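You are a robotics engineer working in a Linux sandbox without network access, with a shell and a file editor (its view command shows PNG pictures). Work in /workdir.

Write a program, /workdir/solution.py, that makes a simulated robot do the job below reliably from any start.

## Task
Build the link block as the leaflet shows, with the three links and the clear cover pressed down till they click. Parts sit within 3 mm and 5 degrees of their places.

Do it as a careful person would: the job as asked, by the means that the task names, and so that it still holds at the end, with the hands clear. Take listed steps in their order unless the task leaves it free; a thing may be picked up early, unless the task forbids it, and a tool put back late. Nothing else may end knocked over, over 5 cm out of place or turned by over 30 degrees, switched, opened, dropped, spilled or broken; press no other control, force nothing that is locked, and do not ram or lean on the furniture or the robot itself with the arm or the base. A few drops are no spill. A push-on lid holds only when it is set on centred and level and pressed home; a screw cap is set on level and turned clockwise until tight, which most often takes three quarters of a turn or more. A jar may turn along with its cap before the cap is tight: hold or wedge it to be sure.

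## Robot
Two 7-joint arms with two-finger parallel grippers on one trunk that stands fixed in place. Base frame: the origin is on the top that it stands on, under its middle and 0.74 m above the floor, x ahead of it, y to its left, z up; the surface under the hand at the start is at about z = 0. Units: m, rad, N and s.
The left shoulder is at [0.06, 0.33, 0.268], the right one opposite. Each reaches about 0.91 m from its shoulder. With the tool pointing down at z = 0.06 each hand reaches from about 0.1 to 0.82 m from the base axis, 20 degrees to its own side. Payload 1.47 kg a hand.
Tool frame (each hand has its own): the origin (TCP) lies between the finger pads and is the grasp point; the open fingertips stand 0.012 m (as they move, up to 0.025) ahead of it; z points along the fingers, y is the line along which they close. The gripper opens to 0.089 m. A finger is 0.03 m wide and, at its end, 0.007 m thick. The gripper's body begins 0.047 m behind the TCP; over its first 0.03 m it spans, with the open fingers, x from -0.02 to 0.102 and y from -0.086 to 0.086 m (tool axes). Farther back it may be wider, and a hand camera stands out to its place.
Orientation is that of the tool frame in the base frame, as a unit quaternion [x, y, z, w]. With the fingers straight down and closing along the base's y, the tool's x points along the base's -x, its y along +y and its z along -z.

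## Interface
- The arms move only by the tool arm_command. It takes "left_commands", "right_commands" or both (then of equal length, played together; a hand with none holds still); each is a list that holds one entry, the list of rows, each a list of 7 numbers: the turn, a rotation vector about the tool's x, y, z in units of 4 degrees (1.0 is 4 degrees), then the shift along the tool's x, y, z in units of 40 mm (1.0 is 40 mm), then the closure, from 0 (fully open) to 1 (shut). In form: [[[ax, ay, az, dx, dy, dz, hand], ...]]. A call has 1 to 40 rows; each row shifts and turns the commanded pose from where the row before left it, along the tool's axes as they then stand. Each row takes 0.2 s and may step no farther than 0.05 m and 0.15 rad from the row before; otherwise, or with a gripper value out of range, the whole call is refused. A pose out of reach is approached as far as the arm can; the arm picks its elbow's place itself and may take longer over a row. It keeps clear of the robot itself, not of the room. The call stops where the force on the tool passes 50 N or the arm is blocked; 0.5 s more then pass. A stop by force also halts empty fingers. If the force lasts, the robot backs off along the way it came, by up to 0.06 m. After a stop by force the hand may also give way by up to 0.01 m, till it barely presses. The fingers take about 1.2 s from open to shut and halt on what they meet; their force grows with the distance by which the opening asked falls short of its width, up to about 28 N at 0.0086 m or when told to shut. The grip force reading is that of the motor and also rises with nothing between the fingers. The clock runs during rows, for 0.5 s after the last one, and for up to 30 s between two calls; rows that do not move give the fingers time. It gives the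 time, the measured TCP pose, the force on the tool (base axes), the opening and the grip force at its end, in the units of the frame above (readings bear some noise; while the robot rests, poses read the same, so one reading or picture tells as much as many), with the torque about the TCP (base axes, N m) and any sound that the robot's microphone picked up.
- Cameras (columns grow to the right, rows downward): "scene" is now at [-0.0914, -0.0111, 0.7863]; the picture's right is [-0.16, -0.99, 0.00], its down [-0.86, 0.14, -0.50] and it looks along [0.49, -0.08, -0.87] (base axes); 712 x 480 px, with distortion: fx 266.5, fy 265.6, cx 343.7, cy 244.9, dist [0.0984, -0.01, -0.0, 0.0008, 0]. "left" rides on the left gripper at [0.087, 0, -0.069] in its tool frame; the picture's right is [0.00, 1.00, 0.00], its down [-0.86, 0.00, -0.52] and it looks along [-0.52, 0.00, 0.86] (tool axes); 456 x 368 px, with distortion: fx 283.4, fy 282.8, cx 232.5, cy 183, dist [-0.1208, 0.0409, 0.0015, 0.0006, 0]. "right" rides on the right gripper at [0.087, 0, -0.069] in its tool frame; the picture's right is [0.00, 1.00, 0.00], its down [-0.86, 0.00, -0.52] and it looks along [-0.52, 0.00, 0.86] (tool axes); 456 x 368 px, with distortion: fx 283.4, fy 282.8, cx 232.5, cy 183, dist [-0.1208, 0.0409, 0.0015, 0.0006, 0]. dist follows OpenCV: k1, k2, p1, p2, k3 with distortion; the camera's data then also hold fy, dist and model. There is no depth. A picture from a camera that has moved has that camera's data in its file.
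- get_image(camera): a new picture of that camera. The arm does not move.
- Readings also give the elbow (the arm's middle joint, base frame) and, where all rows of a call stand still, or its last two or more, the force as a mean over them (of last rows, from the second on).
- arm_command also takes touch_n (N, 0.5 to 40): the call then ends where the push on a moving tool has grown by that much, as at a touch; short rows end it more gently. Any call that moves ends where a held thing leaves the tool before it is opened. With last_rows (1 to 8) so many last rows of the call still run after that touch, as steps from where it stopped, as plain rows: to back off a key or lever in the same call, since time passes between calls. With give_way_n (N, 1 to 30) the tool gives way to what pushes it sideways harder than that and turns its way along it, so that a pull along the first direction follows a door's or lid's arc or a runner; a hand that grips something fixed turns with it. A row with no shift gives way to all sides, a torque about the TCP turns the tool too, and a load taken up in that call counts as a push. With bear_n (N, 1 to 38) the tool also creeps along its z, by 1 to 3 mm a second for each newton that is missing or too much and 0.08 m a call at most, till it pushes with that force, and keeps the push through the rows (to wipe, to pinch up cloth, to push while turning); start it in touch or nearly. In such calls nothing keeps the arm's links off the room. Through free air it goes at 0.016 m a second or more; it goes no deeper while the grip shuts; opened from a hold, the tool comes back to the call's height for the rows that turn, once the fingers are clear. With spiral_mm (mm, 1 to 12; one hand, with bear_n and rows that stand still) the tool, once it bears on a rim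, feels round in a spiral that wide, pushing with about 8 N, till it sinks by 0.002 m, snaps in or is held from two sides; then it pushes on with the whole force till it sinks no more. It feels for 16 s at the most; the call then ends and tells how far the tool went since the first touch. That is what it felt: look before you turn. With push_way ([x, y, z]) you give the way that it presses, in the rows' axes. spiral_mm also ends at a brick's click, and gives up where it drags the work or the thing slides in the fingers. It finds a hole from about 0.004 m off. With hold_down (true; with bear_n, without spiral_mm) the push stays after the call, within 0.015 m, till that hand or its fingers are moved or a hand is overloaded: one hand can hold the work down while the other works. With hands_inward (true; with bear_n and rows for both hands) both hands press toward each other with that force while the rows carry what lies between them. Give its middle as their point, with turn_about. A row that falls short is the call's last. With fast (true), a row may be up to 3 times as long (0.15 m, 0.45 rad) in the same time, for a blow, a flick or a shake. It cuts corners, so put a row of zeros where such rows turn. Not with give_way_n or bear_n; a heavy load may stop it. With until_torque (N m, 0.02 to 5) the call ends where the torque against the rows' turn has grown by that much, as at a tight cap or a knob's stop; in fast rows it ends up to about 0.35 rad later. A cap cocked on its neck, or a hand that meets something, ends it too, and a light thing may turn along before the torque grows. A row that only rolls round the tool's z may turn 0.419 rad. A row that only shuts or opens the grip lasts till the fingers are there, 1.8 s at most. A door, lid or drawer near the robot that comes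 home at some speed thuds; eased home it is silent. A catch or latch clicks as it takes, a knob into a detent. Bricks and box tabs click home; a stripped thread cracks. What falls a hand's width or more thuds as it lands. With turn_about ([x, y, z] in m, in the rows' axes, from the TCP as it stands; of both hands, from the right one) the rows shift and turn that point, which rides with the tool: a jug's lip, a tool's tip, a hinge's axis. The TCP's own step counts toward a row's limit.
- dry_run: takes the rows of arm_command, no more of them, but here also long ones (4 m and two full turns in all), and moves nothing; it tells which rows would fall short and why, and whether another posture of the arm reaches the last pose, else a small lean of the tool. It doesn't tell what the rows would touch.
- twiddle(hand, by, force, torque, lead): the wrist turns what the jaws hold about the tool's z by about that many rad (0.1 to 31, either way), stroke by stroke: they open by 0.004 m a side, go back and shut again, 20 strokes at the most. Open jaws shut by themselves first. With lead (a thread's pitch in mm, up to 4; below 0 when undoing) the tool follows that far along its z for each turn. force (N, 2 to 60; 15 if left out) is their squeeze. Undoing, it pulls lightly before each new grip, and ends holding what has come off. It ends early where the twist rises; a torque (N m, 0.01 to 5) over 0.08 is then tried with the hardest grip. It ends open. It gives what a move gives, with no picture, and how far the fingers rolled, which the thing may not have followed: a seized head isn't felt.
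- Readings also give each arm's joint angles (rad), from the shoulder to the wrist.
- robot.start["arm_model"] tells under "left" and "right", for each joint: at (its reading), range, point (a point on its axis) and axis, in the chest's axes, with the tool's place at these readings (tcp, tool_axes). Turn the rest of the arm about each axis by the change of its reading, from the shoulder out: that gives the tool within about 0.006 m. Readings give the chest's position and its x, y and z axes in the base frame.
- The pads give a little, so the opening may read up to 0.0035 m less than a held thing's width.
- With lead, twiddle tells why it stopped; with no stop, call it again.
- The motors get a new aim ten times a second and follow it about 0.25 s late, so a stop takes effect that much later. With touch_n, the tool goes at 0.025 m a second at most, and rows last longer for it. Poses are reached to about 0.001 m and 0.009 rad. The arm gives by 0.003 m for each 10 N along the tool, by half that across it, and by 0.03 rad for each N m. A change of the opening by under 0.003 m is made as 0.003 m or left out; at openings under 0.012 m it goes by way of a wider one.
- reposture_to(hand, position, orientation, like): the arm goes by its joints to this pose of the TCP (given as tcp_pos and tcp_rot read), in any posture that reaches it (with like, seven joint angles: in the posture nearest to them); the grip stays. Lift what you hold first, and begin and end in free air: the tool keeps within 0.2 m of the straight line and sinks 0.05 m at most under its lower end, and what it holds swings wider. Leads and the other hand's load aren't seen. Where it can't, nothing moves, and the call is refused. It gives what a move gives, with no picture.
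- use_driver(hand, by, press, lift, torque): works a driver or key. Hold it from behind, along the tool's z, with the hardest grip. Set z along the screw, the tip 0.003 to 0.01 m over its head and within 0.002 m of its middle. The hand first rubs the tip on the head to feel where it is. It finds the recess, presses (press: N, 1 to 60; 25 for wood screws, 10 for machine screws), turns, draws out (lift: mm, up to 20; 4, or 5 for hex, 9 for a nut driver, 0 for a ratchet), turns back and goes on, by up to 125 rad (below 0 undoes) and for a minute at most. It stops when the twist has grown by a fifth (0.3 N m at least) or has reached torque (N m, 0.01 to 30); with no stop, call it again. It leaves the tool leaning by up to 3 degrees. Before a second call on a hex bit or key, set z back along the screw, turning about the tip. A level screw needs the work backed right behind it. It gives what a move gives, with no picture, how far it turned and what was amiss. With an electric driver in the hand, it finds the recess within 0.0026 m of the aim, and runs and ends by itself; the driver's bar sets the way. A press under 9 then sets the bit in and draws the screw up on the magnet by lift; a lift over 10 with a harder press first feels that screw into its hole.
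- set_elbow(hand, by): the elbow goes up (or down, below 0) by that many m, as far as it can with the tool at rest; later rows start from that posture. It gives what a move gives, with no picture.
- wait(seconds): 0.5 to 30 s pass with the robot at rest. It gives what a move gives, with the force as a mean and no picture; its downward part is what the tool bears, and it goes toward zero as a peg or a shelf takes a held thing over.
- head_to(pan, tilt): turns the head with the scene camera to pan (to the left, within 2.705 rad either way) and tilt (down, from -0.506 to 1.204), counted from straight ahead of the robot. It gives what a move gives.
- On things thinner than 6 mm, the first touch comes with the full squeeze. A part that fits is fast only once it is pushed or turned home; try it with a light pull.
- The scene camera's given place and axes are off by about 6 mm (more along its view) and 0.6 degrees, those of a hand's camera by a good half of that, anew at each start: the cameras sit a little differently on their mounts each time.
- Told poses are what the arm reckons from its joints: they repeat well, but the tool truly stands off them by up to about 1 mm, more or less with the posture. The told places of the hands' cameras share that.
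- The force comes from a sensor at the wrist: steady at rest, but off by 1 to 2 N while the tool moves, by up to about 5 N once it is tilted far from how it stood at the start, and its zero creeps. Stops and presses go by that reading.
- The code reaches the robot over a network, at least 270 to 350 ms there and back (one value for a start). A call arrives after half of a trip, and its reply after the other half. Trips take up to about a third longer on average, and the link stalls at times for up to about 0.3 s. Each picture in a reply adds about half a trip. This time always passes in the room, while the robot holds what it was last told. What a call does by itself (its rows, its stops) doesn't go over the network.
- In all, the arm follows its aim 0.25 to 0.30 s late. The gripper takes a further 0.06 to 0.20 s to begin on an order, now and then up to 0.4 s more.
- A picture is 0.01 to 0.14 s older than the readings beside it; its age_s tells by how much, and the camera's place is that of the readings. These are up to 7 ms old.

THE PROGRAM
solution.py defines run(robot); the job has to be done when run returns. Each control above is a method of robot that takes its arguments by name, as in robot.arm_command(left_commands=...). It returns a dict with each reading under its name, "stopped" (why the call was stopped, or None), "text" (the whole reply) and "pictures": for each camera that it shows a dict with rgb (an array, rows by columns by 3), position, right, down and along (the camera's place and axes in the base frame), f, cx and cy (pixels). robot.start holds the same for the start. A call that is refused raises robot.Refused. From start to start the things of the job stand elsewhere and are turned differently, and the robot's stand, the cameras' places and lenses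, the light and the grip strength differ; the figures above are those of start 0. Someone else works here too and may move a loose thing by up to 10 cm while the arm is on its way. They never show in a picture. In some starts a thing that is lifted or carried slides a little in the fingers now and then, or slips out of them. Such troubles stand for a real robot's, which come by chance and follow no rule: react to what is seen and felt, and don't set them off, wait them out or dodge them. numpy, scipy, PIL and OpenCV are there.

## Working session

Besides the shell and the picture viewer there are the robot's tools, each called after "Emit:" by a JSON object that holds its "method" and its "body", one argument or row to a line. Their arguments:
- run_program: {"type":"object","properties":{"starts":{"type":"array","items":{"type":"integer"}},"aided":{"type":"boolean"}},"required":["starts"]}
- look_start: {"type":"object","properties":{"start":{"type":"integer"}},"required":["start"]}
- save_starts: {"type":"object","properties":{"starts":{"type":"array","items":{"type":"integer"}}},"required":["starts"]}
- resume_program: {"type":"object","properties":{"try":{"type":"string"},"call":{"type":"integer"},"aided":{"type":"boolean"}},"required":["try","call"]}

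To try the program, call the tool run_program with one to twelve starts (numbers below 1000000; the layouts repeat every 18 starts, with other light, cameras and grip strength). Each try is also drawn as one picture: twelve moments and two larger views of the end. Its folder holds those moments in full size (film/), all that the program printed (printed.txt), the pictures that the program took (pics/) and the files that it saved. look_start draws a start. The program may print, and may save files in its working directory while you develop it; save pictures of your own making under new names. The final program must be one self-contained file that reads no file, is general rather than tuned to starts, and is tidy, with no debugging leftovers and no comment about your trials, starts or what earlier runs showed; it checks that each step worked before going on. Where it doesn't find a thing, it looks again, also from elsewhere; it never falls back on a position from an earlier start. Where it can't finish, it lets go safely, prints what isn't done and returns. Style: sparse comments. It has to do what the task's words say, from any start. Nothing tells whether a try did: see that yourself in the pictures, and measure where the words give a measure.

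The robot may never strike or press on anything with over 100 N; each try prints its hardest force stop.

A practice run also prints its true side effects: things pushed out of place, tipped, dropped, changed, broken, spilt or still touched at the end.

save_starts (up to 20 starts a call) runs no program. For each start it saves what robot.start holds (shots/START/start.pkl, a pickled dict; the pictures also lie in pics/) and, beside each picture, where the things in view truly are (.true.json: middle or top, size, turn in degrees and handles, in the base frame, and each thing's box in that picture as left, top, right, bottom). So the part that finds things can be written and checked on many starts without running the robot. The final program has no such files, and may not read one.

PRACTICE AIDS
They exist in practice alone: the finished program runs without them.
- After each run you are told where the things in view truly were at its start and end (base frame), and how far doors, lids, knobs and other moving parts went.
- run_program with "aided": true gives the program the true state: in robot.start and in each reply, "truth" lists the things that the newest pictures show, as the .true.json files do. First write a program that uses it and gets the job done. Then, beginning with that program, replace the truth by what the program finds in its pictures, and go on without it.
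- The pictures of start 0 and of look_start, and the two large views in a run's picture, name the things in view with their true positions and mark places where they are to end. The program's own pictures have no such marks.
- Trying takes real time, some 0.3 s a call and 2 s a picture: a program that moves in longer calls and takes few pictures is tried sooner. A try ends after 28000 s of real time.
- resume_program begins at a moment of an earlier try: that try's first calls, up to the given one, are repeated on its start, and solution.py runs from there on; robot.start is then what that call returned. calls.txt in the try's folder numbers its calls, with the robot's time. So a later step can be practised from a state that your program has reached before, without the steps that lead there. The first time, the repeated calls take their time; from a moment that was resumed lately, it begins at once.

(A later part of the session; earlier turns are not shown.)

```bash
cd /workdir; cat dev/p3_find.py
```

```text
# ---------------------------------------------------------------- finding things

TABLE = (0.04, -0.66), (0.66, 0.56)


def cloud(xs, ys, zs):
    spans = [span if isinstance(span, tuple) else sorted({-span, span}) for span in (xs, ys, zs)]
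    return list(itertools.product(*spans))


# Where each sort of thing has a colour (weights above 0) and where it has not.
TEMPLATES = {
    TERMINAL: [("gold", 0.5, cloud(3, 3, (6, 16, 27))), ("gold", 0.5, cloud(4, 5, (38, 46))),
               ("gold", -0.5, ring(0, 0, 10, 16, 6) + ring(0, 0, 42, 17, 6))],
    LINK: [("red", 0.85, cloud(3.5, (-18, -6, 6, 18), (22, 32))), ("copper", 0.25, cloud(0, (-27, -9, 9, 27), (4, 14))),
           ("red", -0.6, cloud(13, 10, (27,)) + cloud(0, 28, (30,)) + cloud(0, 10, (11, 43)))],
    BARRIER: [("blue", 1.0, cloud(0, (-30, -10, 10, 30), (20, 45, 70))),
              ("blue", -0.5, cloud(8, 20, (72,)) + cloud(0, 41, (30, 66)) + cloud(0, 20, (82,)))],
    BASE: [("brown", 0.6, cloud((-73, -38, -13, 13, 38, 73), (-34, 0, 34), (28,))),
           ("white", 0.4, cloud(90, (-25, 0, 25), (8,)) + cloud((-60, -20, 20, 60), 47, (8,))),
           ("brown", -0.5, cloud(88, (-25, 0, 25), (28,)) + cloud((-60, -20, 20, 60), 48, (28,)))],
    BOARD: [("dark", 1.0, cloud(124, (-80, -30, 30, 80), (18,)) + cloud((-110, -55, 0, 55, 110), (-94, 0, 94), (18,))),
            ("dark", -0.8, cloud(138, (-80, -30, 30, 80), (12,)) + cloud((-110, -55, 0, 55, 110), 108, (12,)))],
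    LEAFLET: [("white", 1.0, cloud((-200, -100, 0, 100, 200), (-94,), (8,)) + cloud((-200, 0, 200), (-80,), (48,))),
              ("white", -0.8, cloud((-200, -100, 0, 100, 200), (-108,), (0,)) + cloud(222, (-90, -80), (32,)))],
    COVER: [("lengthwise", 0.6, cloud((-72, -48, -24, 0, 24, 48, 72), 43, (0, 84))),
            ("crosswise", 0.4, cloud(83, (-33, -11, 11, 33), (0, 84))),
            ("upward", 0.4, cloud(83, 43, (10, 31, 53, 74)))]}

# The ways in which each can rest: its tilt, how far it is sunk into a board, and the turn after which it looks alike.
RESTS = {
    TERMINAL: [(turn("x", 0), 0, 15), (turn("x", 0), 14, 15), (turn("y", 90), 0, 360), (turn("x", 180), 0, 15)],
    LINK: [(turn("y", 0), 0, 180), (turn("y", 0), 14, 180), (turn("y", 90), 0, 360), (turn("y", 180), 0, 180)],
    BARRIER: [(turn("y", 0), 14, 180), (turn("y", 0), 0, 180), (turn("y", 90), 0, 180)],
    COVER: [(turn("x", 90), 0, 180), (turn("x", 0), 0, 180), (turn("y", 90), 0, 180), (turn("x", 169), 0, 360),
            (turn("x", 79), 0, 360), (turn("y", 10) @ turn("x", 90), 0, 360)]}


class Scan:
    """What all views show on level slices through a region."""

    def __init__(self, views, region, cell, border, known):
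        self.views, self.cell, self.border = views, cell, math.ceil(border / cell) + 1
        spans = [np.arange(low - self.border * cell, high + self.border * cell, cell) for low, high in zip(*region)]
        self.grid = np.stack(np.meshgrid(*spans, indexing="ij"), -1)
        self.places = self.cut(self.grid)
        self.masks = [view.sight(known) for view in views]
        self.slices = {}

    def cut(self, image, i=0, j=0):
        return image[self.border + i:image.shape[0] - self.border + i, self.border + j:image.shape[1] - self.border + j]

    def slice(self, colour, level):
        """The mean of a colour over the views; with no colour, the edges' direction as a doubled angle."""
        if (colour, level) not in self.slices:
            points = np.dstack([self.grid, np.full(self.grid.shape[:2], level * self.cell)])
            total, count = 0, 0.3 if colour else 1.0
            for view, mask in zip(self.views, self.masks):
                pixels = view.project(points)
                seen = sample(mask, pixels)
                if colour:
                    total = total + seen * sample(view.colours[colour], pixels)
                else:
                    seen = cv2.erode(seen, np.ones((3, 3)))
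                    image = sample(view.rgb, pixels)
                    slope = cv2.Sobel(image, -1, 0, 1) + 1j * cv2.Sobel(image, -1, 1, 0)
                    total = total - seen * (slope ** 2).sum(2) / ((abs(slope) ** 2).sum(2) + 1200)
                count = count + seen
            self.slices[colour, level] = total / count
        return self.slices[colour, level]

    def score(self, template, pose):
        total = np.zeros(self.places.shape[:2], np.float32)
        for colour, weight, points in template:
            factor = weight / len(points)
            if colour in DIRECTIONS:
                x, y, z = pose[:3, DIRECTIONS.index(colour)]
                if abs(z) > 0.5:
                    continue
                colour, factor = None, factor * complex(x, -y) ** 2
            cells = np.round(apply(pose, np.array(points) * MM) / self.cell).astype(int)
            total += (factor * sum(self.cut(self.slice(colour, k), i, j) for i, j, k in cells)).real
        return total


DIRECTIONS = "lengthwise", "crosswise", "upward"


def ground_levels(places, known):
    """The heights that a thing may rest on, each with the places where it is found."""
    levels = {0: np.ones(places.shape[:2], bool)}
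    for thing in known:
        if thing.kind in (BOARD, BASE):
            local = abs((places - thing.pose[:2, 3]) @ thing.pose[:2, :2]) - thing.kind.high[:2]
            top = round(thing.kind.high[2] / MM)
            levels[0] &= local.max(-1) > -0.01
            levels[top] = levels.get(top, False) | (local.max(-1) < 0.008)
    return levels


def guesses(kind, views, region, known, count):
    """Rough poses from the template, the best first."""
    cell = float(np.clip(kind.radius / 14, 0.003, 0.006 if kind is not COVER else 0.0035))
    scan = Scan(views, region, cell, kind.radius + 0.025, [thing for thing in known if thing.kind is not BOARD])
    found = []
    for tilt, sunk, span in RESTS.get(kind, [(np.eye(4), 0, 360 if kind is LEAFLET else 180)]):
        rest = tilt @ shift(*-kind.middle)
        rest = raised(rest, -apply(rest, kind.corners)[:, 2].min())
        yaws = np.linspace(0, span, math.ceil(math.radians(span) * kind.radius / cell / 1.5), endpoint=False)
        for level, allowed in ground_levels(scan.places, known if kind in RESTS else []).items():
            if sunk and level != 18 or level and kind is COVER and span > 180 or not allowed.any():
                continue
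            poses = [flat(0, 0, (level - sunk) * MM, yaw) @ rest for yaw in yaws]
            scores = np.array([scan.score(TEMPLATES[kind], pose) for pose in poses]) * allowed
            best = scores.max(0)
            peaks = (best == ndimage.maximum_filter(best, int(0.8 * kind.radius / cell))) & (best > 0.05)
            found += [(best[i, j], shift(*scan.places[i, j]) @ poses[scores[:, i, j].argmax()])
                      for i, j in np.argwhere(peaks)]
    found.sort(key=lambda entry: -entry[0])
    return found[:count]


def colour_match(thing, views, others=()):
    """How well the colours at the thing's place fit its template."""
    bodies, total = bodies_near(thing, others), 0.0
    for colour, weight, points in TEMPLATES[thing.kind]:
        points, values = apply(thing.pose, np.array(points) * MM), []
        for view in views:
            pixels = view.project(points)
            seen = view.inside(pixels) & ~hidden(view.pose[:3, 3], points, bodies + view.fingers, MM)
            values += list(sample(view.colours[colour], pixels[None])[0][seen])
        total += weight * sum(values) / (len(values) + 0.1 * len(points))
    return total


def turned(pose, point, rotation):
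    return pose @ shift(*point) @ rotation @ shift(*-np.array(point))


def variants(kind, pose):
    """The poses that the template cannot tell from this one."""
    if kind is TERMINAL:
        return [pose @ turn("z", angle) for angle in range(0, 180, 30 if abs(pose[2, 2]) > 0.7 else 90)]
    if kind is COVER:
        ends = (0, 90, 180, 270) if abs(pose[2, 0]) < 0.7 else (0, 180)
        return [turned(pose, (0, 0, 0.0425), turn("x", angle)) for angle in ends]
    return [pose]


def quality(thing, views, others=()):
    if thing.kind is COVER:
        return 1.6 * support(thing, views, others)[0] + 0.8 * support(Thing(KNOB, thing.pose), views, others)[0]
    return support(thing, views, others)[0] + colour_match(thing, views, others)


def settle(kind, pose, views, others):
    """The best fit near a rough pose; it leans only where that clearly fits better."""
    fits = []
    for variant in variants(kind, pose):
        thing = Thing(kind, variant)
        refine([thing], views, (6, 6, 6, 4, 4, 6) if kind is COVER else (5, 5, 0, 0, 0, 15), (5, 3, 1.5), others)
        fits.append((quality(thing, views, others), thing))
    score, thing = max(fits, key=lambda fit: fit[0])
    if len(views) > 2 and kind in RESTS:
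        leaning = Thing(kind, thing.pose)
        refine([leaning], views, (4, 4, 4, 8, 8, 8), (4, 3, 1.5), others)
        bonus = quality(leaning, views, others) - (0.0 if kind is COVER else 0.08)
        if bonus > score:
            return bonus, leaning
    return score, thing


def overlap(first, second):
    """Whether two things would take up the same room."""
    def core(thing):
        return apply(thing.pose, thing.kind.middle + 0.5 * (thing.kind.corners - thing.kind.middle))
    return any((core(a) @ b.block[:, :3].T + b.block[:, 3]).max(1).min() < 0 for a, b in ((first, second), (second, first)))


def find(kind, views, region, known, count, least=0.0):
    """Up to count things of a kind in the region, the surest first."""
    fits = [settle(kind, pose, views, known) for _, pose in guesses(kind, views, region, known, 3 + 5 * count)]
    found = []
    for score, thing in sorted(fits, key=lambda fit: -fit[0]):
        thing.score = score  # DEV
        if score > least and not any(overlap(thing, other) for other in found):
            found.append(thing)
    return found[:count]
```

```bash
cd /workdir; cat dev/p4_arm.py
```

```text
# ---------------------------------------------------------------- arms

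FULL_WIDTH = 0.0888
FOOT_RADIUS = 0.078
CAMERA_MOUNT = shift(0.087, 0, -0.069) @ turn("y", -31.2) @ turn("z", 90)


def fingertip(width):
    return math.sqrt(0.055 ** 2 - (width / 2 - 0.0092) ** 2) - 0.0295


def hand_spheres(width):
    """Spheres (x, y, z, radius) that fill the gripper; the fingers come first."""
    half, tip = width / 2 / MM, fingertip(width) / MM
    one_side = [(x, half + 3.5, tip - z, 3.7) for x in (-11.7, -4, 4, 11.7) for z in (3.3, 11, 19, 28, 37)]
    one_side += [(x, half + 9, tip - z, 4) for x in (-4.5, 4.5) for z in (11, 20, 30)]
    one_side += [(x, half + 11, tip - 46, 9) for x in (-6, 6)]
    one_side += [(0, half + 24, tip - 58, 10), (0, 46 + 0.6 * half, tip - 70 - 0.15 * half, 13)]
    one_side += [(0, 35, -67, 23), (0, 26, -100, 31)]
    middle = [(0, 0, -68, 23), (0, 0, -100, 33), (0, 0, -140, 44), (-42, 0, -96, 20), (-42, 0, -116, 20),
              (87, 0, -76, 22), (58, 0, -100, 13)]
    return np.array([(x, side * y, z, r) for x, y, z, r in one_side for side in (-1, 1)] + middle) * MM


def clearance(spheres, blocks):
    """Least room between spheres (..., n, 4) and convex blocks (k, 6, 4) or the table."""
    room = spheres[..., 2]
    if len(blocks):
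        outside = spheres[..., :3] @ blocks[..., :3].reshape(-1, 3).T + blocks[..., 3].ravel()
        room = np.minimum(room, outside.reshape(*room.shape, -1, 6).max(-1).min(-1))
    return (room - spheres[..., 3]).min(-1)


def carried(poses, spheres):
    poses = np.asarray(poses)
    centres = spheres[:, :3] @ poses[:, :3, :3].transpose(0, 2, 1) + poses[:, None, :3, 3]
    return np.concatenate([centres, np.broadcast_to(spheres[:, 3:], (*centres.shape[:2], 1))], -1)


def sphere_gap(first, second):
    distance = np.linalg.norm(first[..., None, :3] - second[:, :3], axis=-1)
    return (distance - first[..., None, 3] - second[:, 3]).min((-1, -2))


def line(start, end, step=0.045, degrees=8.0, long_way=False):
    """Poses from start to end; the tool rolls about its own axis while that axis swings."""
    relative = inverse(start) @ end
    axis = np.cross(UP, relative[:3, 2])
    swing = unit(axis) * math.atan2(np.linalg.norm(axis), relative[2, 2])
    roll = heading((spin(-swing) @ relative)[:3, 0])
    if long_way:
        roll -= math.copysign(360, roll)
    way = end[:3, 3] - start[:3, 3]
    sweep = math.hypot(roll, math.degrees(np.linalg.norm(swing)))
    count = max(1, math.ceil(np.linalg.norm(way) / step), math.ceil(sweep / degrees))
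    return [shift(*way * t) @ start @ spin(swing * t) @ turn("z", roll * t) for t in np.arange(1, count + 1) / count]


def polyline(poses, **options):
    return [pose for a, b in zip(poses, poses[1:]) for pose in line(a, b, **options)]


def between(first, second):
    return np.linspace(first, second, max(6, int(abs(second - first).max() / 0.06)))


class Arm:
    """One arm: its kinematics, its readings and its plain moves."""

    def __init__(self, robot, name):
        self.robot, self.name = robot, name
        start = robot.start
        model = start["arm_model"][name]
        chest = shift(*start["chest position"])
        chest[:3, :3] = np.array(start["chest axes"]).T
        self.zero, self.limits = np.array(model["at"]), np.array(model["range"])
        self.points = apply(chest, model["point"])
        self.axes = unit(np.array(model["axis"]) @ chest[:3, :3].T)
        self.twists = np.zeros((7, 4, 4))
        self.twists[:, :3, :3] = np.cross(np.eye(3), self.axes[:, None])
        self.twists[:, :3, 3] = np.cross(self.points, self.axes)
        self.rest = shift(*model["tcp"])
        self.rest[:3, :3] = Rotation.from_matrix(np.array(model["tool_axes"]).T).as_matrix()
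        self.rest = chest @ self.rest
        self.foot = self.points[0, :2]
        self.side = math.copysign(1, self.foot[1])
        self.camera_fix = np.eye(4)
        self.other = None
        self.load = None
        self.refused = []
        self.closure = 0.0
        self.read(start)
        self.aim = self.pose

    def read(self, reply):
        name = self.name
        self.pose = shift(*reply[name + "_tcp_pos"])
        self.pose[:3, :3] = Rotation.from_quat(reply[name + "_tcp_rot"]).as_matrix()
        self.joints = np.array(reply[name + "_joint angles"])
        self.width = reply[name + "_gripper_width"]
        self.force = np.array(reply[name + "_ft_force"])
        self.torque = np.array(reply[name + "_ft_torque"])

    def chain(self, joints):
        """Tool poses, joint points and joint axes for many postures."""
        angles = (np.atleast_2d(joints) - self.zero)[..., None, None]
        links = np.eye(4) + np.sin(angles) * self.twists + (1 - np.cos(angles)) * (self.twists @ self.twists)
        for i in range(1, 7):
            links[:, i] = links[:, i - 1] @ links[:, i]
        points = (links[..., :3, :3] @ self.points[..., None])[..., 0] + links[..., :3, 3]
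        axes = (links[..., :3, :3] @ self.axes[..., None])[..., 0]
        return links[:, 6] @ self.rest, points, axes

    def solve(self, goal, joints, rounds):
        """Moves postures to the goal by least joint motion, as the arm itself does."""
        joints = np.array(joints, float, ndmin=2)
        for left in range(rounds, -1, -1):
            tools, points, axes = self.chain(joints)
            error = np.hstack([goal[:3, 3] - tools[:, :3, 3], rotvec(goal @ tools.transpose(0, 2, 1))])
            reached = abs(error).max(1) < 5e-4
            if reached.all() or not left:
                return joints, reached
            jacobian = np.concatenate([np.cross(axes, tools[:, None, :3, 3] - points), axes], 2)
            square = jacobian.transpose(0, 2, 1) @ jacobian + 2e-5 * np.eye(6)
            step = (jacobian @ np.linalg.solve(square, error[..., None]))[..., 0]
            joints += step * np.minimum(1, 0.5 / np.maximum(abs(step).max(1, keepdims=True), 1e-9))

    def trace(self, joints, poses):
        """Postures along a path of rows, or None if the arm cannot follow it freely."""
        out = [joints]
        for pose in poses:
            joints, reached = self.solve(pose, joints, 4)
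            if not reached[0] or self.slack(joints[0]) < 0.04 or abs(joints[0] - out[-1]).max() > 0.5:
                return None
            out.append(joints[0])
        return np.array(out)

    def slack(self, joints):
        return np.minimum(joints - self.limits[:, 0], self.limits[:, 1] - joints).min(-1)

    def strain(self, joints):
        """How poor postures are: a low elbow, a joint near its end, a straight elbow or wrist."""
        joints = np.atleast_2d(joints)
        elbow = self.chain(joints)[1][:, 3, 2]
        return (8 * np.maximum(0, 0.48 - elbow) + 5 * np.maximum(0, 0.25 - self.slack(joints))
                + 3 * np.maximum(0, 0.9 - joints[:, 3]) + 2 * np.maximum(0, 0.3 - abs(joints[:, 5]))
                + 0.5 * (abs(joints[:, 4]) > 2))

    def postures(self, goal):
        """Postures that reach the goal, the best first."""
        bearing = math.radians(heading(goal[:2, 3] - self.foot)) * self.axes[0, 2]
        seeds = [(bearing - 0.8 * twist, -0.4, twist, 2.3, roll, bend, 0)
                 for twist in (-0.9, -0.4, 0, 0.4, 0.9) for roll, bend in ((0, 1), (1.4, 1), (-1.4, 1), (2.7, -0.8),
                                                                          (-2.7, -0.8))]
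        joints, reached = self.solve(goal, seeds, 18)
        joints[:, 0::2] = wrap(joints[:, 0::2], 2 * math.pi)
        joints = joints[reached & (self.slack(joints) > 0.06)]
        if not len(joints):
            return joints
        cost = self.strain(joints) + 0.3 * abs(joints[:, 2]) + 0.1 * abs(joints[:, 0])
        return joints[np.argsort(cost)]

    def body(self, joints, width):
        """Spheres of the arm's links and of its hand."""
        tools, points, _ = self.chain(joints)
        shoulder, elbow, wrist, flange = (points[:, i] for i in (1, 3, 4, 6))
        centres = [0.5 * (shoulder + elbow), elbow, 0.7 * elbow + 0.3 * wrist, 0.35 * elbow + 0.65 * wrist, wrist,
                   flange - 0.09 * tools[:, :3, 2], flange - 0.035 * tools[:, :3, 2]]
        radii = np.tile([[0.1], [0.105], [0.085], [0.075], [0.07], [0.055], [0.05]], (len(tools), 1, 1))
        return np.concatenate([np.stack(centres, 1), radii], -1), carried(tools, hand_spheres(width))

    def trunk_room(self, spheres):
        """Room between spheres and both arms' feet and the camera mast."""
        rooms = []
        for centre, radius, top in ((self.foot, FOOT_RADIUS, 0.3), (self.other.foot, FOOT_RADIUS, 0.3),
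                                    ((-0.03, 0.0), 0.075, 0.8)):
            beside = np.linalg.norm(spheres[..., :2] - centre, axis=-1)
            rooms.append(np.hypot(beside, np.maximum(0, spheres[..., 2] - top)) - radius - spheres[..., 3])
        return np.min(rooms, 0).min(-1)

    def fits(self, joints, blocks, margin, width=None, other=None):
        """Whether all postures keep the arm and its load clear; other is the second arm's posture."""
        links, hand = self.body(joints, self.width if width is None else width)
        if self.trunk_room(hand).min() < 0 or self.trunk_room(links[:, 4:]).min() < -0.02:
            return False
        if clearance(links, blocks).min() < 0.01 or clearance(hand, blocks).min() < margin:
            return False
        if other is not None:
            their_links, their_hand = (part[0] for part in self.other.body(other, self.other.width))
            if min(sphere_gap(links, np.vstack([their_links, their_hand])).min(),
                   sphere_gap(hand, their_links).min(), sphere_gap(hand, their_hand).min()) < 0.008:
                return False
        return True

    def send(self, poses, **options):
        """Plays rows through the poses and returns the last reply."""
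        for first in range(0, len(poses), 40):
            rows = []
            for pose in poses[first:first + 40]:
                step = inverse(self.aim) @ pose
                rows.append([*map(float, np.degrees(rotvec(step)) / 4), *map(float, step[:3, 3] / 0.04),
                             self.closure])
                self.aim = pose
            reply = self.robot.arm_command(**{self.name + "_commands": [rows]}, **options)
            self.take_in(reply, bool(options))
            if reply["stopped"]:
                break
        return reply

    def take_in(self, reply, pressed=False):
        self.read(reply)
        self.other.read(reply)
        distance, angle = gap(self.aim, self.pose)
        if pressed or reply["stopped"] or distance > 2 * MM or angle > 1.2:
            self.aim = self.pose

    def follow(self, poses):
        reply = self.send(poses)
        if not reply["stopped"] and 2 * MM < gap(poses[-1], self.pose)[0] < 0.03:
            reply = self.send(line(self.aim, poses[-1]))
        if reply["stopped"] or gap(poses[-1], self.pose)[0] > 0.012:
            raise Trouble(f"the {self.name} hand did not get where it should: {reply['stopped']}")

    def move(self, *poses, step=0.045):
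        self.follow(polyline([self.aim, *poses], step=step))

    def repose(self, joints, goal=None):
        goal = self.chain(joints)[0][0] if goal is None else goal
        try:
            reply = self.robot.reposture_to(
                hand=self.name, position=goal[:3, 3].tolist(), like=joints.tolist(),
                orientation=Rotation.from_matrix(goal[:3, :3]).as_quat().tolist())
        except self.robot.Refused as refusal:
            print('REFUSED', refusal, self.joints, joints)  # DEV
            self.refused += [self.joints, joints]
            return False
        self.aim = goal
        self.take_in(reply)
        if reply["stopped"]:
            raise Trouble(f"the {self.name} arm was stopped: {reply['stopped']}")
        return True

    def set_width(self, width):
        self.closure = float(np.clip(1 - width / FULL_WIDTH, 0, 1))
        return self.send([self.aim])

    def in_reach(self, poses):
        rows = []
        for before, pose in zip([self.aim, *poses], poses):
            step = inverse(before) @ pose
            rows.append([*map(float, np.degrees(rotvec(step)) / 4), *map(float, step[:3, 3] / 0.04), self.closure])
        return "fall short" not in self.robot.dry_run(**{self.name + "_commands": [rows[:40]]})["text"]

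    # Travel

    def passable(self, joints, blocks):
        if not self.fits(joints, blocks, 0.008, other=self.other.joints):
            return False
        return self.load is None or clearance(carried(self.chain(joints)[0], self.load), blocks).min() > 0.006

    def goes_on(self, joints, goal, onward, strain=9.0):
        trace = self.trace(joints, polyline([goal, *onward]))
        return (trace is not None and self.strain(trace).max() < strain
                and self.fits(trace, np.zeros((0, 6, 4)), -1.0))

    def row_way(self, goal, onward, blocks):
        """A path of rows to the goal that is clear and ends in a good posture."""
        low = max(self.aim[2, 3], goal[2, 3])
        for height in (None, low, low + 0.04, low + 0.1):
            ends = [pose if height is None else raised(pose, height - pose[2, 3]) for pose in (self.aim, goal)]
            for long_way in (False, True):
                poses = line(*ends, long_way=long_way)
                if ends[0][2, 3] > self.aim[2, 3] + MM:
                    poses = line(self.aim, ends[0]) + poses
                if ends[1][2, 3] > goal[2, 3] + MM:
                    poses += line(ends[1], goal)
                trace = self.trace(self.joints, poses) if len(poses) < 40 else None
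                if trace is None:
                    continue
                limit = max(0.5, self.strain(self.joints)[0] + 0.1) if len(poses) < 8 else 0.5
                if (self.strain(trace[-1])[0] < limit and abs(trace[-1][[0, 2]]).max() < 2.2
                        and self.passable(trace[1:], blocks) and self.goes_on(trace[-1], goal, onward, limit + 0.5)):
                    return poses
        return None

    def swing_ok(self, first, second, blocks):
        """Whether the straight way in joint space is clear and stays near the tool's straight line."""
        if any(min(abs(first - joints).max(), abs(second - joints).max()) < 0.03 for joints in self.refused):
            return False
        joints = between(first, second)
        places = self.chain(joints)[0][:, :3, 3]
        straight = np.linspace(places[0], places[-1], len(places))
        return (np.linalg.norm(places - straight, axis=1).max() < 0.17
                and places[:, 2].min() > min(places[0, 2], places[-1, 2]) - 0.04
                and self.passable(joints[1:], blocks))

    def lifted(self, joints):
        """Steps up and toward the middle of the arm's range, each with the posture that it leads to."""
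        pose = self.chain(joints)[0][0]
        outward = pose[:2, 3] - self.foot
        pull = unit(outward) * (np.clip(np.linalg.norm(outward), 0.27, 0.36) - np.linalg.norm(outward))
        options = [(np.zeros(3), joints)]
        for step in ((0, 0, 0.06), (*pull, 0.02), (*pull, 0.08), (*pull, max(0.1, 0.36 - pose[2, 3]))):
            trace = self.trace(joints, line(pose, shift(*step) @ pose))
            if trace is not None:
                options.append((np.array(step), trace[-1]))
        return options

    def swing(self, goal, target, blocks):
        """Goes to the target posture: rows out, joint moves across, rows in. False if there is no way."""
        for _ in range(5):
            starts, ends = self.lifted(self.joints), self.lifted(target)
            pairs = sorted(itertools.product(range(len(starts)), range(len(ends))), key=sum)
            ways = ((starts[i], ends[j], [(starts[i][1] + ends[j][1]) / 2] * halves)
                    for i, j in pairs for halves in (0, 1))
            for (out, first), (into, last), middle in ways:
                stops = [first, *middle, last]
                if (all(self.swing_ok(a, b, blocks) for a, b in zip(stops, stops[1:]))
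                        and self.passable(between(self.joints, first)[1:] if out.any() else last, blocks)
                        and self.passable(between(last, target), blocks)):
                    break
            else:
                return False
            if out.any():
                self.move(shift(*out) @ self.aim)
            if all(self.repose(joints) for joints in middle) and self.repose(last, shift(*into) @ goal):
                if into.any():
                    self.move(goal)
                return True
        return False

    def travel(self, goal, blocks, onward=(), posture=None):
        """Goes through free air to the goal, in a posture from which the onward poses can be followed."""
        self.refused = []
        if posture is None:
            poses = self.row_way(goal, onward, blocks)
            if poses:
                return self.follow(poses)
            postures = self.postures(goal)
            cost = 0.4 * np.arange(len(postures)) ** 0.5 + 0.3 * abs(postures - self.joints).max(1, initial=0)
            postures = postures[np.argsort(cost + self.strain(postures))][:12] if len(postures) else []
        else:
            postures = [posture]
        for target in postures:
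            if self.goes_on(target, goal, onward) and self.passable(target, blocks) and self.swing(goal, target, blocks):
                return
        raise Trouble(f"the {self.name} hand finds no clear way")
```

```bash
cd /workdir; cat dev/x.py; echo ------; cat dev/off.py; echo ------; cat dev/t_find.py; cat dev/t2.sh; echo -----; cat dev/exp2.py; echo ----; cat dev/vw.py; cat dev/lay.py
```

```text
import pickle, time, re
exec(open('/workdir/dev/p1_geom.py').read()); exec(open('/workdir/dev/p4_arm.py').read())
np.set_printoptions(precision=1, suppress=True, linewidth=170)
def blk(x, y, z, pose=np.eye(4)): return moved_planes(pose, box(x, y, z).planes)
SHOTS = []
def setup(robot):
    L, R = Arm(robot, 'left'), Arm(robot, 'right'); L.other, R.other = R, L
    return L, R
def say(a, tag, r=None):
    extra = ''
    if r is not None:
        extra = ' | '.join(l for l in r['text'].split('\n') if l and not re.match(r'(left_|right_|chest|head|time_s|left joints|right joints)', l))[:260]
        extra = f"t={r['time_s']:.1f} " + extra
    print(tag, a.name, 'pos', a.pose[:3, 3] * 1000, 'w %.1f' % (a.width * 1000), 'F', a.force, 'T', np.round(a.torque*10, 1), extra)
def pic(robot, a, tag):
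    r = robot.get_image(camera=a.name)
    SHOTS.append(dict(tag=tag, hand=a.name, pic=r['pictures'][a.name], width=a.width, truth=r.get('truth'), joints=a.joints, pose=a.pose))
    pickle.dump(dict(shots=SHOTS), open('data.pkl', 'wb'))
    return r.get('truth')
def tool_at(pos, closing_deg, arm, prefer=0):
    yaw = closing_deg - 90
    yaw = prefer + wrap(yaw - prefer, 180)
    return pointing_down(pos, yaw)

class Logged:
    """Dev only: logs every call and keeps the replies."""
    def __init__(self, robot):
        self._r, self.start, self.Refused = robot, robot.start, robot.Refused
        self._f = open('log.txt', 'w'); self._p = open('replies.pkl', 'wb'); self._n = 0; self._h = 'left'
        pickle.dump(('start', {}, dict(robot.start)), self._p)
    def __getattr__(self, name):
        def call(**kw):
            short = {k: (f'{len(v[0])} rows sum {np.round(np.sum(v[0], 0)[:6], 2).tolist()} c={v[0][-1][6]:.2f}' if k.endswith('commands') else np.round(v, 2).tolist() if isinstance(v, list) else v) for k, v in kw.items()}
            self._n += 1
            try: r = getattr(self._r, name)(**kw)
            except self.Refused as e:
                print(self._n, name, short, 'REFUSED', e, file=self._f, flush=True); pickle.dump((name, kw, str(e)), self._p); self._p.flush(); raise
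            pickle.dump((name, kw, dict(r)), self._p); self._p.flush()
            extra = ' | '.join(l for l in r['text'].split('\n') if l and not re.match(r'(left_|right_|chest|head|time_s|left joints|right joints)', l))[:300]
            h = self._h = kw.get('hand') or ('left' if 'left_commands' in kw else 'right' if 'right_commands' in kw else self._h)
            st = f"t={r['time_s']:.1f} {np.array(r[h + '_tcp_pos']) * 1000} q{np.round(r[h + '_joint angles'], 2).tolist()} w={r[h + '_gripper_width'] * 1000:.1f} F{np.array(r[h + '_ft_force'])}" if 'left_tcp_pos' in r else ''
            print(self._n, name, short, st, extra if name != 'get_image' else '', file=self._f, flush=True)
            return r
        return call
------
import pickle, glob, time, sys, os
sys.path.insert(0,'/workdir/dev')
from mont import mont
for _f in ('p1_geom','p2_vision','p3_find','p4_arm'):
    if os.path.exists(f'/workdir/dev/{_f}.py'): exec(compile(open(f'/workdir/dev/{_f}.py').read(),_f,'exec'))
np.set_printoptions(precision=1, suppress=True, linewidth=170)
class FakeArm:
    def __init__(s,name):
        s.name=name; s.camera_fix=np.eye(4); s.foot=np.array([0.06,0.33 if name=='left' else -0.33])
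def told_tool(p):
    T=shift(*p['position']); T[:3,:3]=Rotation.from_matrix(np.array([p[a] for a in('right','down','along')]).T).as_matrix()
    return T@inverse(CAMERA_MOUNT)
def load(f):
    d=pickle.load(open(f,'rb')); arms={n:FakeArm(n) for n in('left','right')}; V=[]
    arms['left'].other,arms['right'].other=arms['right'],arms['left']
    for s in d['shots']:
        a=arms[s['hand']]; a.pose=told_tool(s['pic']); a.width=s['width']
        v=View(s['pic'],a); v.tag=s['tag']; v.raw=s['pic']['rgb']; V.append(v)
    T=[]
    for t in d.get('truth',[]):
        if not any(t['name']==u['name'] and np.linalg.norm(np.subtract(t['centre'],u['centre']))<0.005 for u in T): T.append(t)
    return V,arms,T
KINDS={'link block base':BASE,'black parts board':BOARD,'large fork terminal':TERMINAL,'copper link':LINK,'blue barrier':BARRIER,'clear cover':COVER,'link block leaflet':LEAFLET}
def true_things(T):
    out=[]
    for t in T:
        k=KINDS.get(t['name'])
        if k:
            th=Thing(k,flat(*t['centre'],t['yaw'])@shift(*-k.middle)); th.tilt=t['tilt']; th.t=t; out.append(th)
    return out
def draw(v,things,z=2,crop=None,hits=False):
    im=cv2.resize(v.raw[...,::-1],None,fx=z,fy=z,interpolation=cv2.INTER_CUBIC)
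    for t in things:
        p,r,o,s=v.edges(t,bodies_near(t,things),2)
        if not len(p): continue
        h=(s*np.exp(-.5*(o/.8)**2)).max(1)
        for (x,y),g in zip(v.project(p),h):
            cv2.circle(im,(int((x+.5)*z*8-4),int((y+.5)*z*8-4)),7,(255,255,0) if g>.4 else (255,0,255),-1,cv2.LINE_AA,3)
    if crop is not None:
        c,r=crop; x,y=(v.project(np.array(c))*z).astype(int); r=int(r*z)
        im=cv2.copyMakeBorder(im,r,r,r,r,0)[max(0,y):max(0,y)+2*r,max(0,x):max(0,x)+2*r]
        if im.shape[:2]!=(2*r,2*r): im=np.zeros((2*r,2*r,3),np.uint8)
    return im[::-1,::-1].copy()
FILES=sorted(glob.glob('/workdir/runs/007*/data.pkl')+glob.glob('/workdir/runs/013*/data.pkl'))
def fixstr(F): return f'{F[:3,3]*1000} {np.round(np.degrees(rotvec(F)),2).tolist()}'
def true_cover(t):
    t=t.t; tilt=t['tilt']
    if 80<tilt<100: P=flat(0,0,0,t['yaw'])@turn('x',tilt)
    elif tilt>100: P=flat(0,0,0,t['yaw'])@turn('x',tilt)
    else: P=flat(0,0,0,t['yaw'])
    return Thing(COVER,shift(*t['centre'])@P@shift(*-COVER.middle))
def fixed(f):
    V,arms,T=load(f); fx=pickle.load(open('/workdir/dev/fixes.pkl','rb'))
    for n,a in arms.items(): a.camera_fix=fx[f][n]
    return V,arms,true_things(T)
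------
exec(open('/workdir/dev/off.py').read())
part=int(sys.argv[1]); res={}
for f in FILES[part::2]:
    V,arms,th=fixed(f)
    vs=[v for v in V if v.tag=='survey']
    pil=[Thing(PILLAR,shift(*a.foot)) for a in arms.values()]
    known=pil+[t for t in th if t.kind in (BASE,BOARD,LEAFLET)]
    print(f[-16:-9],end=' '); res[f]=[]
    for kind,n in ((TERMINAL,6),(LINK,3),(BARRIER,2),(COVER,1)):
        if kind.name[0] not in sys.argv[2]: continue
        t0=time.time(); g=find(kind,vs,TABLE,known,n+1); o=[]
        for t in g:
            tt=min((u for u in th if u.kind is kind),key=lambda u:np.linalg.norm(t.middle-u.middle))
            dt=angle_between(t.pose[:3,2],UP)-tt.tilt
            o.append('%.2f:%.0f'%(t.score,1000*np.linalg.norm(tt.middle-t.middle))+('' if abs(dt)<3 else '*%.0f'%dt))
        print('  ',kind.name[0],'%.0fs'%(time.time()-t0),' '.join(o),end='')
        res[f]+=[(t.kind.name,t.pose) for t in g[:n]]
    print()
pickle.dump(res,open(f'/workdir/tmp/found{part}.pkl','wb'))
export OMP_NUM_THREADS=1; f=$1; shift; python $f 0 "$@" > /tmp/o0 2>&1 & python $f 1 "$@" > /tmp/o1 2>&1; wait; cat /tmp/o0 /tmp/o1
-----
exec(open('/workdir/dev/x.py').read())
def run(robot):
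    L, R = setup(robot)
    L.closure = 1 - L.width / FULL_WIDTH
    blocks = np.array([blk((450, 800), (-380, 100), (0, 270)), blk((0, 800), 800, (0, 60))])
    base = flat(0.320, -0.111, 0, 54)
    def tr(names):
        r = robot.get_image(camera='scene')
        for t in r['truth']:
            if t['name'] in names: print('   ', t['name'], t['centre'], t['yaw'], t['tilt'])
    for (x, y, z, yaw), hole, face in (((212, 275, 29, 20), (0, -22), 90),):
        a = L
        tz = (z + 25 - 16 + 24) / 1000
        g = tool_at((x / 1000, y / 1000, tz), yaw + face, a, 90)
        a.travel(raised(g, 0.07), blocks, [g]); pic(robot, a, 'pre')
        a.set_width(0.032); a.move(g)
        r = a.set_width(0.0); say(a, 'grip', r)
        a.move(raised(g, 0.08))
        goal = tool_at(apply(base, np.array([*hole, 12 + 34 + 24]) / 1000), 54 + 90 + face, a, -30)
        a.travel(raised(goal, 0.05), blocks, [goal]); pic(robot, a, 'above')
        a.move(raised(goal, 0.019))
        r = a.send(line(a.aim, raised(goal, -0.004), step=0.003), touch_n=10); say(a, 'touch %.1f' % (1000 * (a.pose[2, 3] - goal[2, 3])), r)
        r = a.send([a.aim] * 5, bear_n=25); say(a, 'bear %.1f' % (1000 * (a.pose[2, 3] - goal[2, 3])), r)
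        r = a.set_width(0.028); a.move(raised(a.aim, 0.06)); pic(robot, a, 'left')
    for (x, y), bx in (((336, 126), 52), ((336, 201), 0)):
        a = L
        g = tool_at((x / 1000, y / 1000, (4 + 20 + 24) / 1000), -90, a, 0)
        a.travel(raised(g, 0.07), blocks, [g]); pic(robot, a, 'pre')
        a.set_width(0.032); a.move(g)
        r = a.set_width(0.0); say(a, 'grip', r); pic(robot, a, 'gripped')
        a.move(raised(g, 0.09)); say(a, 'lifted'); pic(robot, a, 'held')
        goal = tool_at(apply(base, np.array([bx, 0, 48 + 20 + 24]) / 1000), 54, a, -30)
        a.travel(raised(goal, 0.04), blocks, [goal]); pic(robot, a, 'above')
        a.move(raised(goal, 0.017))
        r = a.send(line(a.aim, raised(goal, -0.002), step=0.003), touch_n=3); say(a, 'touch %.1f' % (1000 * (a.pose[2, 3] - goal[2, 3])), r)
        for f in (6, 10, 15, 20, 26, 32):
            r = a.send([a.aim] * 5, bear_n=f); say(a, 'bear %d %.1f' % (f, 1000 * (a.pose[2, 3] - goal[2, 3])), r)
        pic(robot, a, 'in')
        r = a.set_width(0.028); a.move(raised(a.aim, 0.06)); 
        for t in pic(robot, a, 'left') or []:
            if 'link' in t['name'] and 'leaf' not in t['name']: print('   ', t['name'], t['centre'], t['yaw'], t['tilt'])
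    L.travel(pointing_down((0.3, 0.3, 0.25)), blocks)
    a = R
    blocks = np.array([blk((450, 800), (-380, 100), (0, 270)), blk((0, 800), 800, (0, 90))])
    g = tool_at((0.245, -0.418, (78 - 10 + 24.7) / 1000), -97, a, 180)
    a.set_width(0.03)
    a.travel(raised(g, 0.06), blocks, [g]); pic(robot, a, 'pre')
    a.move(g); r = a.set_width(0.0); say(a, 'grip', r); pic(robot, a, 'gripped')
    a.move(raised(g, 0.13)); pic(robot, a, 'held')
    goal = tool_at(apply(base, np.array([26, 0, 86 - 10 + 24.7]) / 1000), 54, a, 0)
    a.travel(raised(goal, 0.09), blocks, [goal]); pic(robot, a, 'above')
    a.move(raised(goal, 0.02)); pic(robot, a, 'above')
    r = a.send(line(a.aim, raised(goal, -0.006), step=0.003), touch_n=5); say(a, 'touch %.1f' % (1000 * (a.pose[2, 3] - goal[2, 3])), r)
    if a.pose[2, 3] - goal[2, 3] > 0.005:
        r = a.send([a.aim], bear_n=10, spiral_mm=4); say(a, 'spiral %.1f' % (1000 * (a.pose[2, 3] - goal[2, 3])), r)
    pic(robot, a, 'in')
    r = a.set_width(0.012); say(a, 'open', r); a.move(raised(a.aim, 0.06)); pic(robot, a, 'left')
    a.set_width(0.05)
    blocks = np.array([blk((450, 800), (-380, 100), (0, 270)), blk((0, 800), 800, (0, 125))])
    g = tool_at((0.355, -0.387, (123 - 12 + 24) / 1000), -97, a, 0)
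    a.travel(raised(g, 0.06), blocks, [g]); pic(robot, a, 'pre')
    a.move(g); r = a.set_width(0.0); say(a, 'grip', r); pic(robot, a, 'gripped')
    a.move(raised(g, 0.1)); say(a, 'lifted'); pic(robot, a, 'held')
    goal = tool_at(apply(base, np.array([0, 0, 8.5 + 105 - 12 + 24]) / 1000), 54, a, 0)
    a.travel(raised(goal, 0.11), blocks, [goal]); pic(robot, a, 'above')
    a.move(raised(goal, 0.03)); pic(robot, a, 'above')
    r = a.send(line(a.aim, raised(goal, -0.004), step=0.003), touch_n=4); say(a, 'touch %.1f' % (1000 * (a.pose[2, 3] - goal[2, 3])), r)
    if a.pose[2, 3] - goal[2, 3] > 0.014:
        r = a.send([a.aim], bear_n=10, spiral_mm=4); say(a, 'spiral %.1f' % (1000 * (a.pose[2, 3] - goal[2, 3])), r)
    for f in (6, 10, 15, 20, 26, 32):
        r = a.send([a.aim] * 5, bear_n=f); say(a, 'bear %d %.1f' % (f, 1000 * (a.pose[2, 3] - goal[2, 3])), r)
    pic(robot, a, 'in')
    r = a.set_width(0.05); a.move(raised(a.aim, 0.08)); pic(robot, a, 'left')
----
import sys,pickle,cv2,numpy as np
sys.path.insert(0,'/workdir/dev')
from mont import mont
d=pickle.load(open(sys.argv[1],'rb'))
idx=eval(sys.argv[2]); ims=[]
for i in idx:
    s=d['shots'][i]; im=s['pic']['rgb'][...,::-1].copy()
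    im=im[::-1,::-1].copy()
    cv2.putText(im,f"{i} {s['tag']} {s['hand']}",(3,12),0,0.45,(0,255,255),1); ims.append(im)
mont(ims,'/workdir/tmp/v.png',int(sys.argv[3]),float(sys.argv[4]))
print(len(d['shots']),[s['tag'][:5] for s in d['shots']])
import json,glob,sys
for s in (map(int,sys.argv[1:]) if len(sys.argv)>1 else range(18)):
    T={}
    for f in sorted(glob.glob(f'/workdir/shots/{s}/pics/*.true.json')):
        j=json.load(open(f)); j=j if isinstance(j,list) else j.get('things',j)
        for t in j:
            if 'centre' in t: T[(t['name'],tuple(t['centre']))]=t
    o=[]
    for (n,c),t in sorted(T.items()):
        k={'large fork terminal':'T','copper link':'L','clear cover':'C','blue barrier':'B','link block base':'BASE','link block leaflet':'leaf'}.get(n,n[:6])
        o.append(f"{k}({c[0]*1000:.0f},{c[1]*1000:.0f},{c[2]*1000:.0f};{t.get('yaw',0):.0f}"+(f" t{t['tilt']}" if t.get('tilt',0)>1 else '')+')')
    print(s,' '.join(o))
```

```bash
cd /workdir; cat dev/collect.py; python dev/lay.py; ls runs; ls start0/pics
```

```text
import pickle, time
exec(open('/workdir/dev/p1_geom.py').read()); exec(open('/workdir/dev/p4_arm.py').read())
np.set_printoptions(precision=2, suppress=True, linewidth=150)
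def run(robot):
    L, R = Arm(robot, 'left'), Arm(robot, 'right'); L.other, R.other = R, L
    shots = []; truth = {}; log = open('log.txt', 'w')
    def note(r):
        for t in r.get('truth', []): truth[(t['name'], tuple(np.round(t['centre'], 2)))] = t
    note(robot.start)
    def pic(a, tag):
        r = robot.get_image(camera=a.name); note(r)
        shots.append(dict(tag=tag, hand=a.name, pic=r['pictures'][a.name], width=a.width, truth=r.get('truth'), joints=a.joints))
    def blk(x, y, z, pose=np.eye(4)): return moved_planes(pose, box(x, y, z).planes)
    def go(a, pose, tag, blocks):
        t = time.time()
        try: a.travel(pose, blocks)
        except Trouble as e:
            print(tag, e, file=log); return
        print(tag, a.name, a.joints, round(time.time() - t, 1), file=log)
        if tag != 'park': pic(a, tag)
    for a in (L, R):
        up = raised(a.aim, max(0.01, 0.33 - a.aim[2, 3]))
        a.move(up, pointing_down((0.3, a.side * 0.3, 0.33)))
    blocks = np.array([blk((450, 800), (-450, 300), (0, 270)), blk((0, 800), 800, (0, 130))])
    for a in (L, R):
        s = a.side; d = -0.05 * (s < 0)
        for x, y, z, yaw, lean in ((0.26, 0.05, 0.33, 0, -12), (0.28, 0.3, 0.33, 0, -12), (0.3, 0.42, 0.3, -90, -10), (0.32, 0.05, 0.33, 180, -10), (0.32, 0.3, 0.33, 180, -10)):
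            go(a, pointing_down((x, s * y + d * (y > 0.1) * 2, z), s * yaw if yaw != 180 else 180, lean), 'survey', blocks)
    things = list(truth.values())
    def named(n): return [t for t in things if t['name'] == n]
    lf = named('link block leaflet')[0]
    tent = Solid([(x, y, 0) for x in (-210, 210) for y in (-97, 97)] + [(x, y, 265) for x in (-210, 210) for y in (-2, 2)])
    blocks = [moved_planes(flat(*lf['centre'][:2], 0, lf['yaw']), tent.planes)]
    for t in things:
        if t is not lf and 'duster' not in t['name'] and 'size' in t and 'tilt' in t:
            r = 500 * max(t['size'][:2]) if t['tilt'] < 10 else 500 * max(t['size'])
            blocks.append(blk(r, r, (0, t['foot_top_z'][1] * 1000), flat(*t['centre'][:2], 0, 0)))
    blocks = np.array(blocks)
    b = named('link block base')[0]
    for a in (L, R):
        for k in (0, 1, 2):
            yaw = b['yaw'] + 90 + (90 * k if np.cos(np.radians(b['yaw'] + 180)) > 0 else -90 * k)
            go(a, pointing_down((*b['centre'][:2], 0.13), yaw) @ shift(0.02 if k != 1 else -0.01, 0, 0), 'base', blocks)
        if a is L:
            ts = named('large fork terminal'); ts.sort(key=lambda t: -t['tilt'] - np.hypot(t['centre'][0] - 0.06, t['centre'][1] - 0.33))
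            for t in ts[:3] + sorted(named('copper link'), key=lambda t: -t['tilt'] - t['centre'][0])[:2]:
                go(a, pointing_down((*t['centre'][:2], t['foot_top_z'][1] + 0.06), np.random.uniform(0, 120)), t['name'], blocks)
        else:
            t = named('clear cover')[0]
            for yaw, z in ((0, 0.22), (-90, 0.22), (-160, 0.2)):
                go(a, pointing_down((*t['centre'][:2], z), yaw) @ shift(0.04, 0, 0), 'cover', blocks)
            t = max(named('blue barrier'), key=lambda t: -t['centre'][1])
            go(a, pointing_down((*t['centre'][:2], 0.14), -30), 'barrier', blocks)
        go(a, pointing_down((0.25, a.side * 0.5, 0.3), 0 if a is L else 0), 'park', blocks)
    r = robot.get_image(camera='scene'); note(r)
    pickle.dump(dict(shots=shots, truth=list(truth.values()), scene=r['pictures']['scene']), open('data.pkl', 'wb'))
0 black (330,150,9;-90) black (365,-431,9;-91) B(312,-474,41;-91 t2) B(314,-384,41;-91 t2) C(428,-476,62;91 t90) L(187,313,7;-77 t90) L(386,151,22;-90 t2) L(455,31,7;-16 t90) T(215,164,25;-179) T(316,150,29;109) T(326,293,25;135) T(355,11,25;-170) T(439,322,8;-25 t89) T(444,214,25;-167) BASE(303,-146,14;-122) leaf(603,-146,133;-90)
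1 black (280,150,9;-90) black (291,-457,9;-93) B(237,-498,41;-93 t2) B(241,-408,41;-93 t2) C(355,-492,62;78 t90) L(252,-1,7;-91 t90) L(336,151,22;-90 t2) L(428,254,7;28 t90) T(173,293,25;-171) T(212,150,29;21) T(214,289,25;4) T(307,12,25;86) T(382,5,25;-126) T(393,80,25;-7) BASE(242,-153,14;-136) leaf(549,-137,133;-92)
2 black (280,300,9;-90) black (301,-238,9;-80) B(242,-201,41;-80 t2) B(258,-290,41;-80 t2) C(356,-193,62;-94 t90) L(336,225,22;-90 t2) L(336,300,22;-90 t2) L(389,130,7;116 t90) T(168,296,25;-89) T(169,225,25;-60) T(194,438,25;11) T(212,300,29;21) T(286,156,25;-28) T(394,236,25;173) BASE(245,6,14;-167) leaf(555,-50,133;-91)
3 black (280,-370,9;-90) black (280,200,9;-90) B(228,-414,41;-90 t2) B(228,-324,41;-90 t2) C(448,-299,54;115 t169) L(147,236,7;-178 t90) L(336,126,22;-90 t2) L(336,201,22;-90 t2) T(161,60,25;54) T(167,292,25;-89) T(212,275,29;20) T(266,125,29;-132) T(344,344,25;-157) T(395,338,25;45) BASE(253,-88,14;-113) leaf(559,-31,133;-91)
4 black (330,300,9;-90) black (371,-295,9;-94) B(316,-335,41;-94 t2) B(322,-245,41;-94 t2) C(457,-389,62;-25 t90) L(270,480,7;112 t90) L(386,225,22;-90 t2) L(408,457,7;-84 t90) T(217,235,25;-132) T(219,272,25;-79) T(262,300,29;21) T(262,375,29;20) T(340,161,25;-109) T(443,327,25;14) BASE(369,11,14;-66) leaf(596,-22,133;-91)
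5 black (330,150,9;-90) black (345,-420,9;-90) B(293,-464,41;-90 t2) B(294,-374,41;-90 t2) C(436,-492,62;51 t90) L(386,75,22;-90 t2) L(386,151,22;-90) L(409,305,7;86 t90) T(216,162,25;-63) T(221,96,25;-63) T(231,294,25;39) T(262,75,29;-84) T(346,8,25;74) T(442,160,25;29) BASE(282,-136,14;-80) leaf(589,-112,133;-95)
6 black (280,300,9;-90) B(238,-257,41;-86 t2) B(244,-346,41;-86 t2) C(385,-347,62;-156 t90) L(336,301,22;-90 t2) L(336,376,22;-90 t2) L(404,213,7;170 t90) T(165,361,25;101) T(166,269,25;167) T(168,191,25;90) T(266,375,29;-167) T(271,156,25;-15) BASE(236,32,14;28) leaf(548,-6,133;-88)
7 black (330,250,9;-90) black (337,-344,9;-91) B(285,-387,41;-91 t2) B(286,-297,41;-91 t2) C(405,-223,62;-108 t90) L(206,236,7;11 t90) L(386,325,22;-90 t2) L(461,147,7;-5 t90) T(219,174,25;137) T(238,108,25;178) T(262,250,29;21) T(316,175,29;-132) T(375,108,25;-48) T(424,389,25;-57) BASE(350,-4,14;20) leaf(619,-88,133;-89)
8 black (330,150,9;-90) black (367,-408,9;-93) B(313,-449,41;-93 t2) B(318,-359,41;-93 t2) C(463,-472,62;-80 t90) L(370,337,7;-116 t90) L(386,75,22;-90 t2) L(462,134,7;-1 t90) T(262,150,29;21) T(262,225,29;20) T(316,225,29;-167) T(372,9,25;-34) T(440,8,25;-86) T(441,206,25;57) BASE(298,-149,14;-32) leaf(607,-90,133;-95)
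9 black (330,250,9;-90) black (333,-310,9;-86) B(278,-268,41;-86 t2) B(284,-358,41;-86 t2) C(331,-428,62;2 t90) L(273,430,18;-77 t180) L(386,251,22;-90 t2) L(386,326,22;-90 t2) T(193,423,25;30) T(219,355,25;146) T(262,250,29;21) T(262,325,29;20) T(316,175,29;-132) T(444,285,25;147) BASE(351,-29,14;133) leaf(622,-123,133;-92)
10 black (330,300,9;-90) black (357,-268,9;-101) B(298,-302,41;-101 t2) B(315,-213,41;-101 t2) C(442,-314,62;143 t90) L(254,166,18;-95) L(386,225,22;-90) L(418,452,7;88 t90) T(218,263,25;36) T(316,225,29;-132) T(316,300,29;109) T(437,159,25;2) BASE(347,18,14;-49) leaf(612,24,133;-87)
11 black (230,250,9;-90) black (244,-294,9;-87) B(189,-250,41;-87 t2) B(194,-340,41;-87 t2) C(333,-347,62;-158 t90) L(286,176,22;-90 t2) L(286,326,22;-90 t2) L(388,287,7;1 t90) T(162,175,29;-84) T(216,250,29;109) T(216,325,29;-167) T(238,105,25;-79) BASE(188,-29,14;16) leaf(492,15,133;-94)
12 black (280,200,9;-90) black (301,-381,9;-97) B(245,-418,41;-97 t2) B(255,-329,41;-97 t2) C(355,-387,71;-97) L(336,126,22;-90 t2) L(336,201,22;-90 t2) L(336,275,22;-90) T(166,234,25;-90) T(172,194,25;78) T(212,275,29;20) T(266,275,29;-167) T(317,341,25;-43) T(389,216,25;-175) BASE(321,-112,14;54) leaf(538,-142,133;-90)
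13 black (280,100,9;-90) black (310,-463,9;-91) B(257,-507,41;-91 t2) B(258,-417,41;-91 t2) C(384,-533,62;111 t90) L(336,100,22;-90 t2) L(336,176,22;-90 t2) L(384,250,7;86 t90) T(169,-4,25;64) T(212,100,29;21) T(226,-45,25;72) T(389,-20,25;63) T(392,113,25;94) T(392,151,25;-11) BASE(273,-195,14;-156) leaf(549,-195,133;-94)
14 black (330,200,9;-90) black (362,-399,9;-93) B(308,-440,41;-93 t2) B(312,-350,41;-93 t2) C(412,-362,62;-78 t90) L(186,384,7;-115 t90) L(386,126,22;-90 t2) L(454,227,7;6 t90) T(219,123,25;-101) T(220,166,25;-145) T(262,275,29;20) T(341,59,25;41) T(442,340,25;-60) T(443,106,25;177) BASE(306,-51,14;-167) leaf(570,-26,133;-90)
15 black (330,200,9;-90) black (352,-381,9;-97) B(295,-418,41;-97 t2) B(306,-329,41;-97 t2) C(469,-415,59;5 t92) L(303,45,7;107 t90) L(386,276,22;-90 t2) L(452,298,7;-9 t90) T(215,100,25;44) T(216,149,25;-106) T(217,60,25;-135) T(366,341,25;-68) T(426,57,25;166) T(444,161,25;-74) BASE(352,-89,14;-69) leaf(585,-43,133;-91)
16 black (230,150,9;-90) black (242,-391,9;-90) B(190,-435,41;-90 t2) B(190,-345,41;-90 t2) C(322,-440,62;-2 t90) L(107,164,7;-9 t90) L(224,-4,7;-89 t90) L(286,74,22;-90 t2) T(121,36,25;-83) T(170,6,25;12) T(232,295,25;89) T(268,292,25;136) T(343,192,25;-145) T(343,280,25;148) BASE(183,-108,14;-165) leaf(509,-62,133;-93)
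17 black (280,100,9;-90) black (300,-476,9;-88) B(247,-432,41;-88 t2) B(250,-522,41;-88 t2) C(398,-530,62;108 t90) L(336,26,22;-90 t2) L(336,101,22;-90 t2) L(410,264,7;-174 t90) T(166,176,25;-67) T(167,108,25;-30) T(170,56,25;-179) T(196,244,25;-176) T(388,60,25;112) T(394,134,25;-126) BASE(295,-163,14;179) leaf(540,-170,133;-96)
002_start1
003_start0
004_start0
005_start0
006_start5
007_start18
007_start21
008_start12
009_start12
010_start12
011_start12
012_start12
013_start19
013_start20
013_start22
013_start24
013_start25
013_start27
013_start28
013_start29
013_start33
013_start34
000_left.json
000_left.png
000_right.json
000_right.png
000_scene.json
000_scene.png
```

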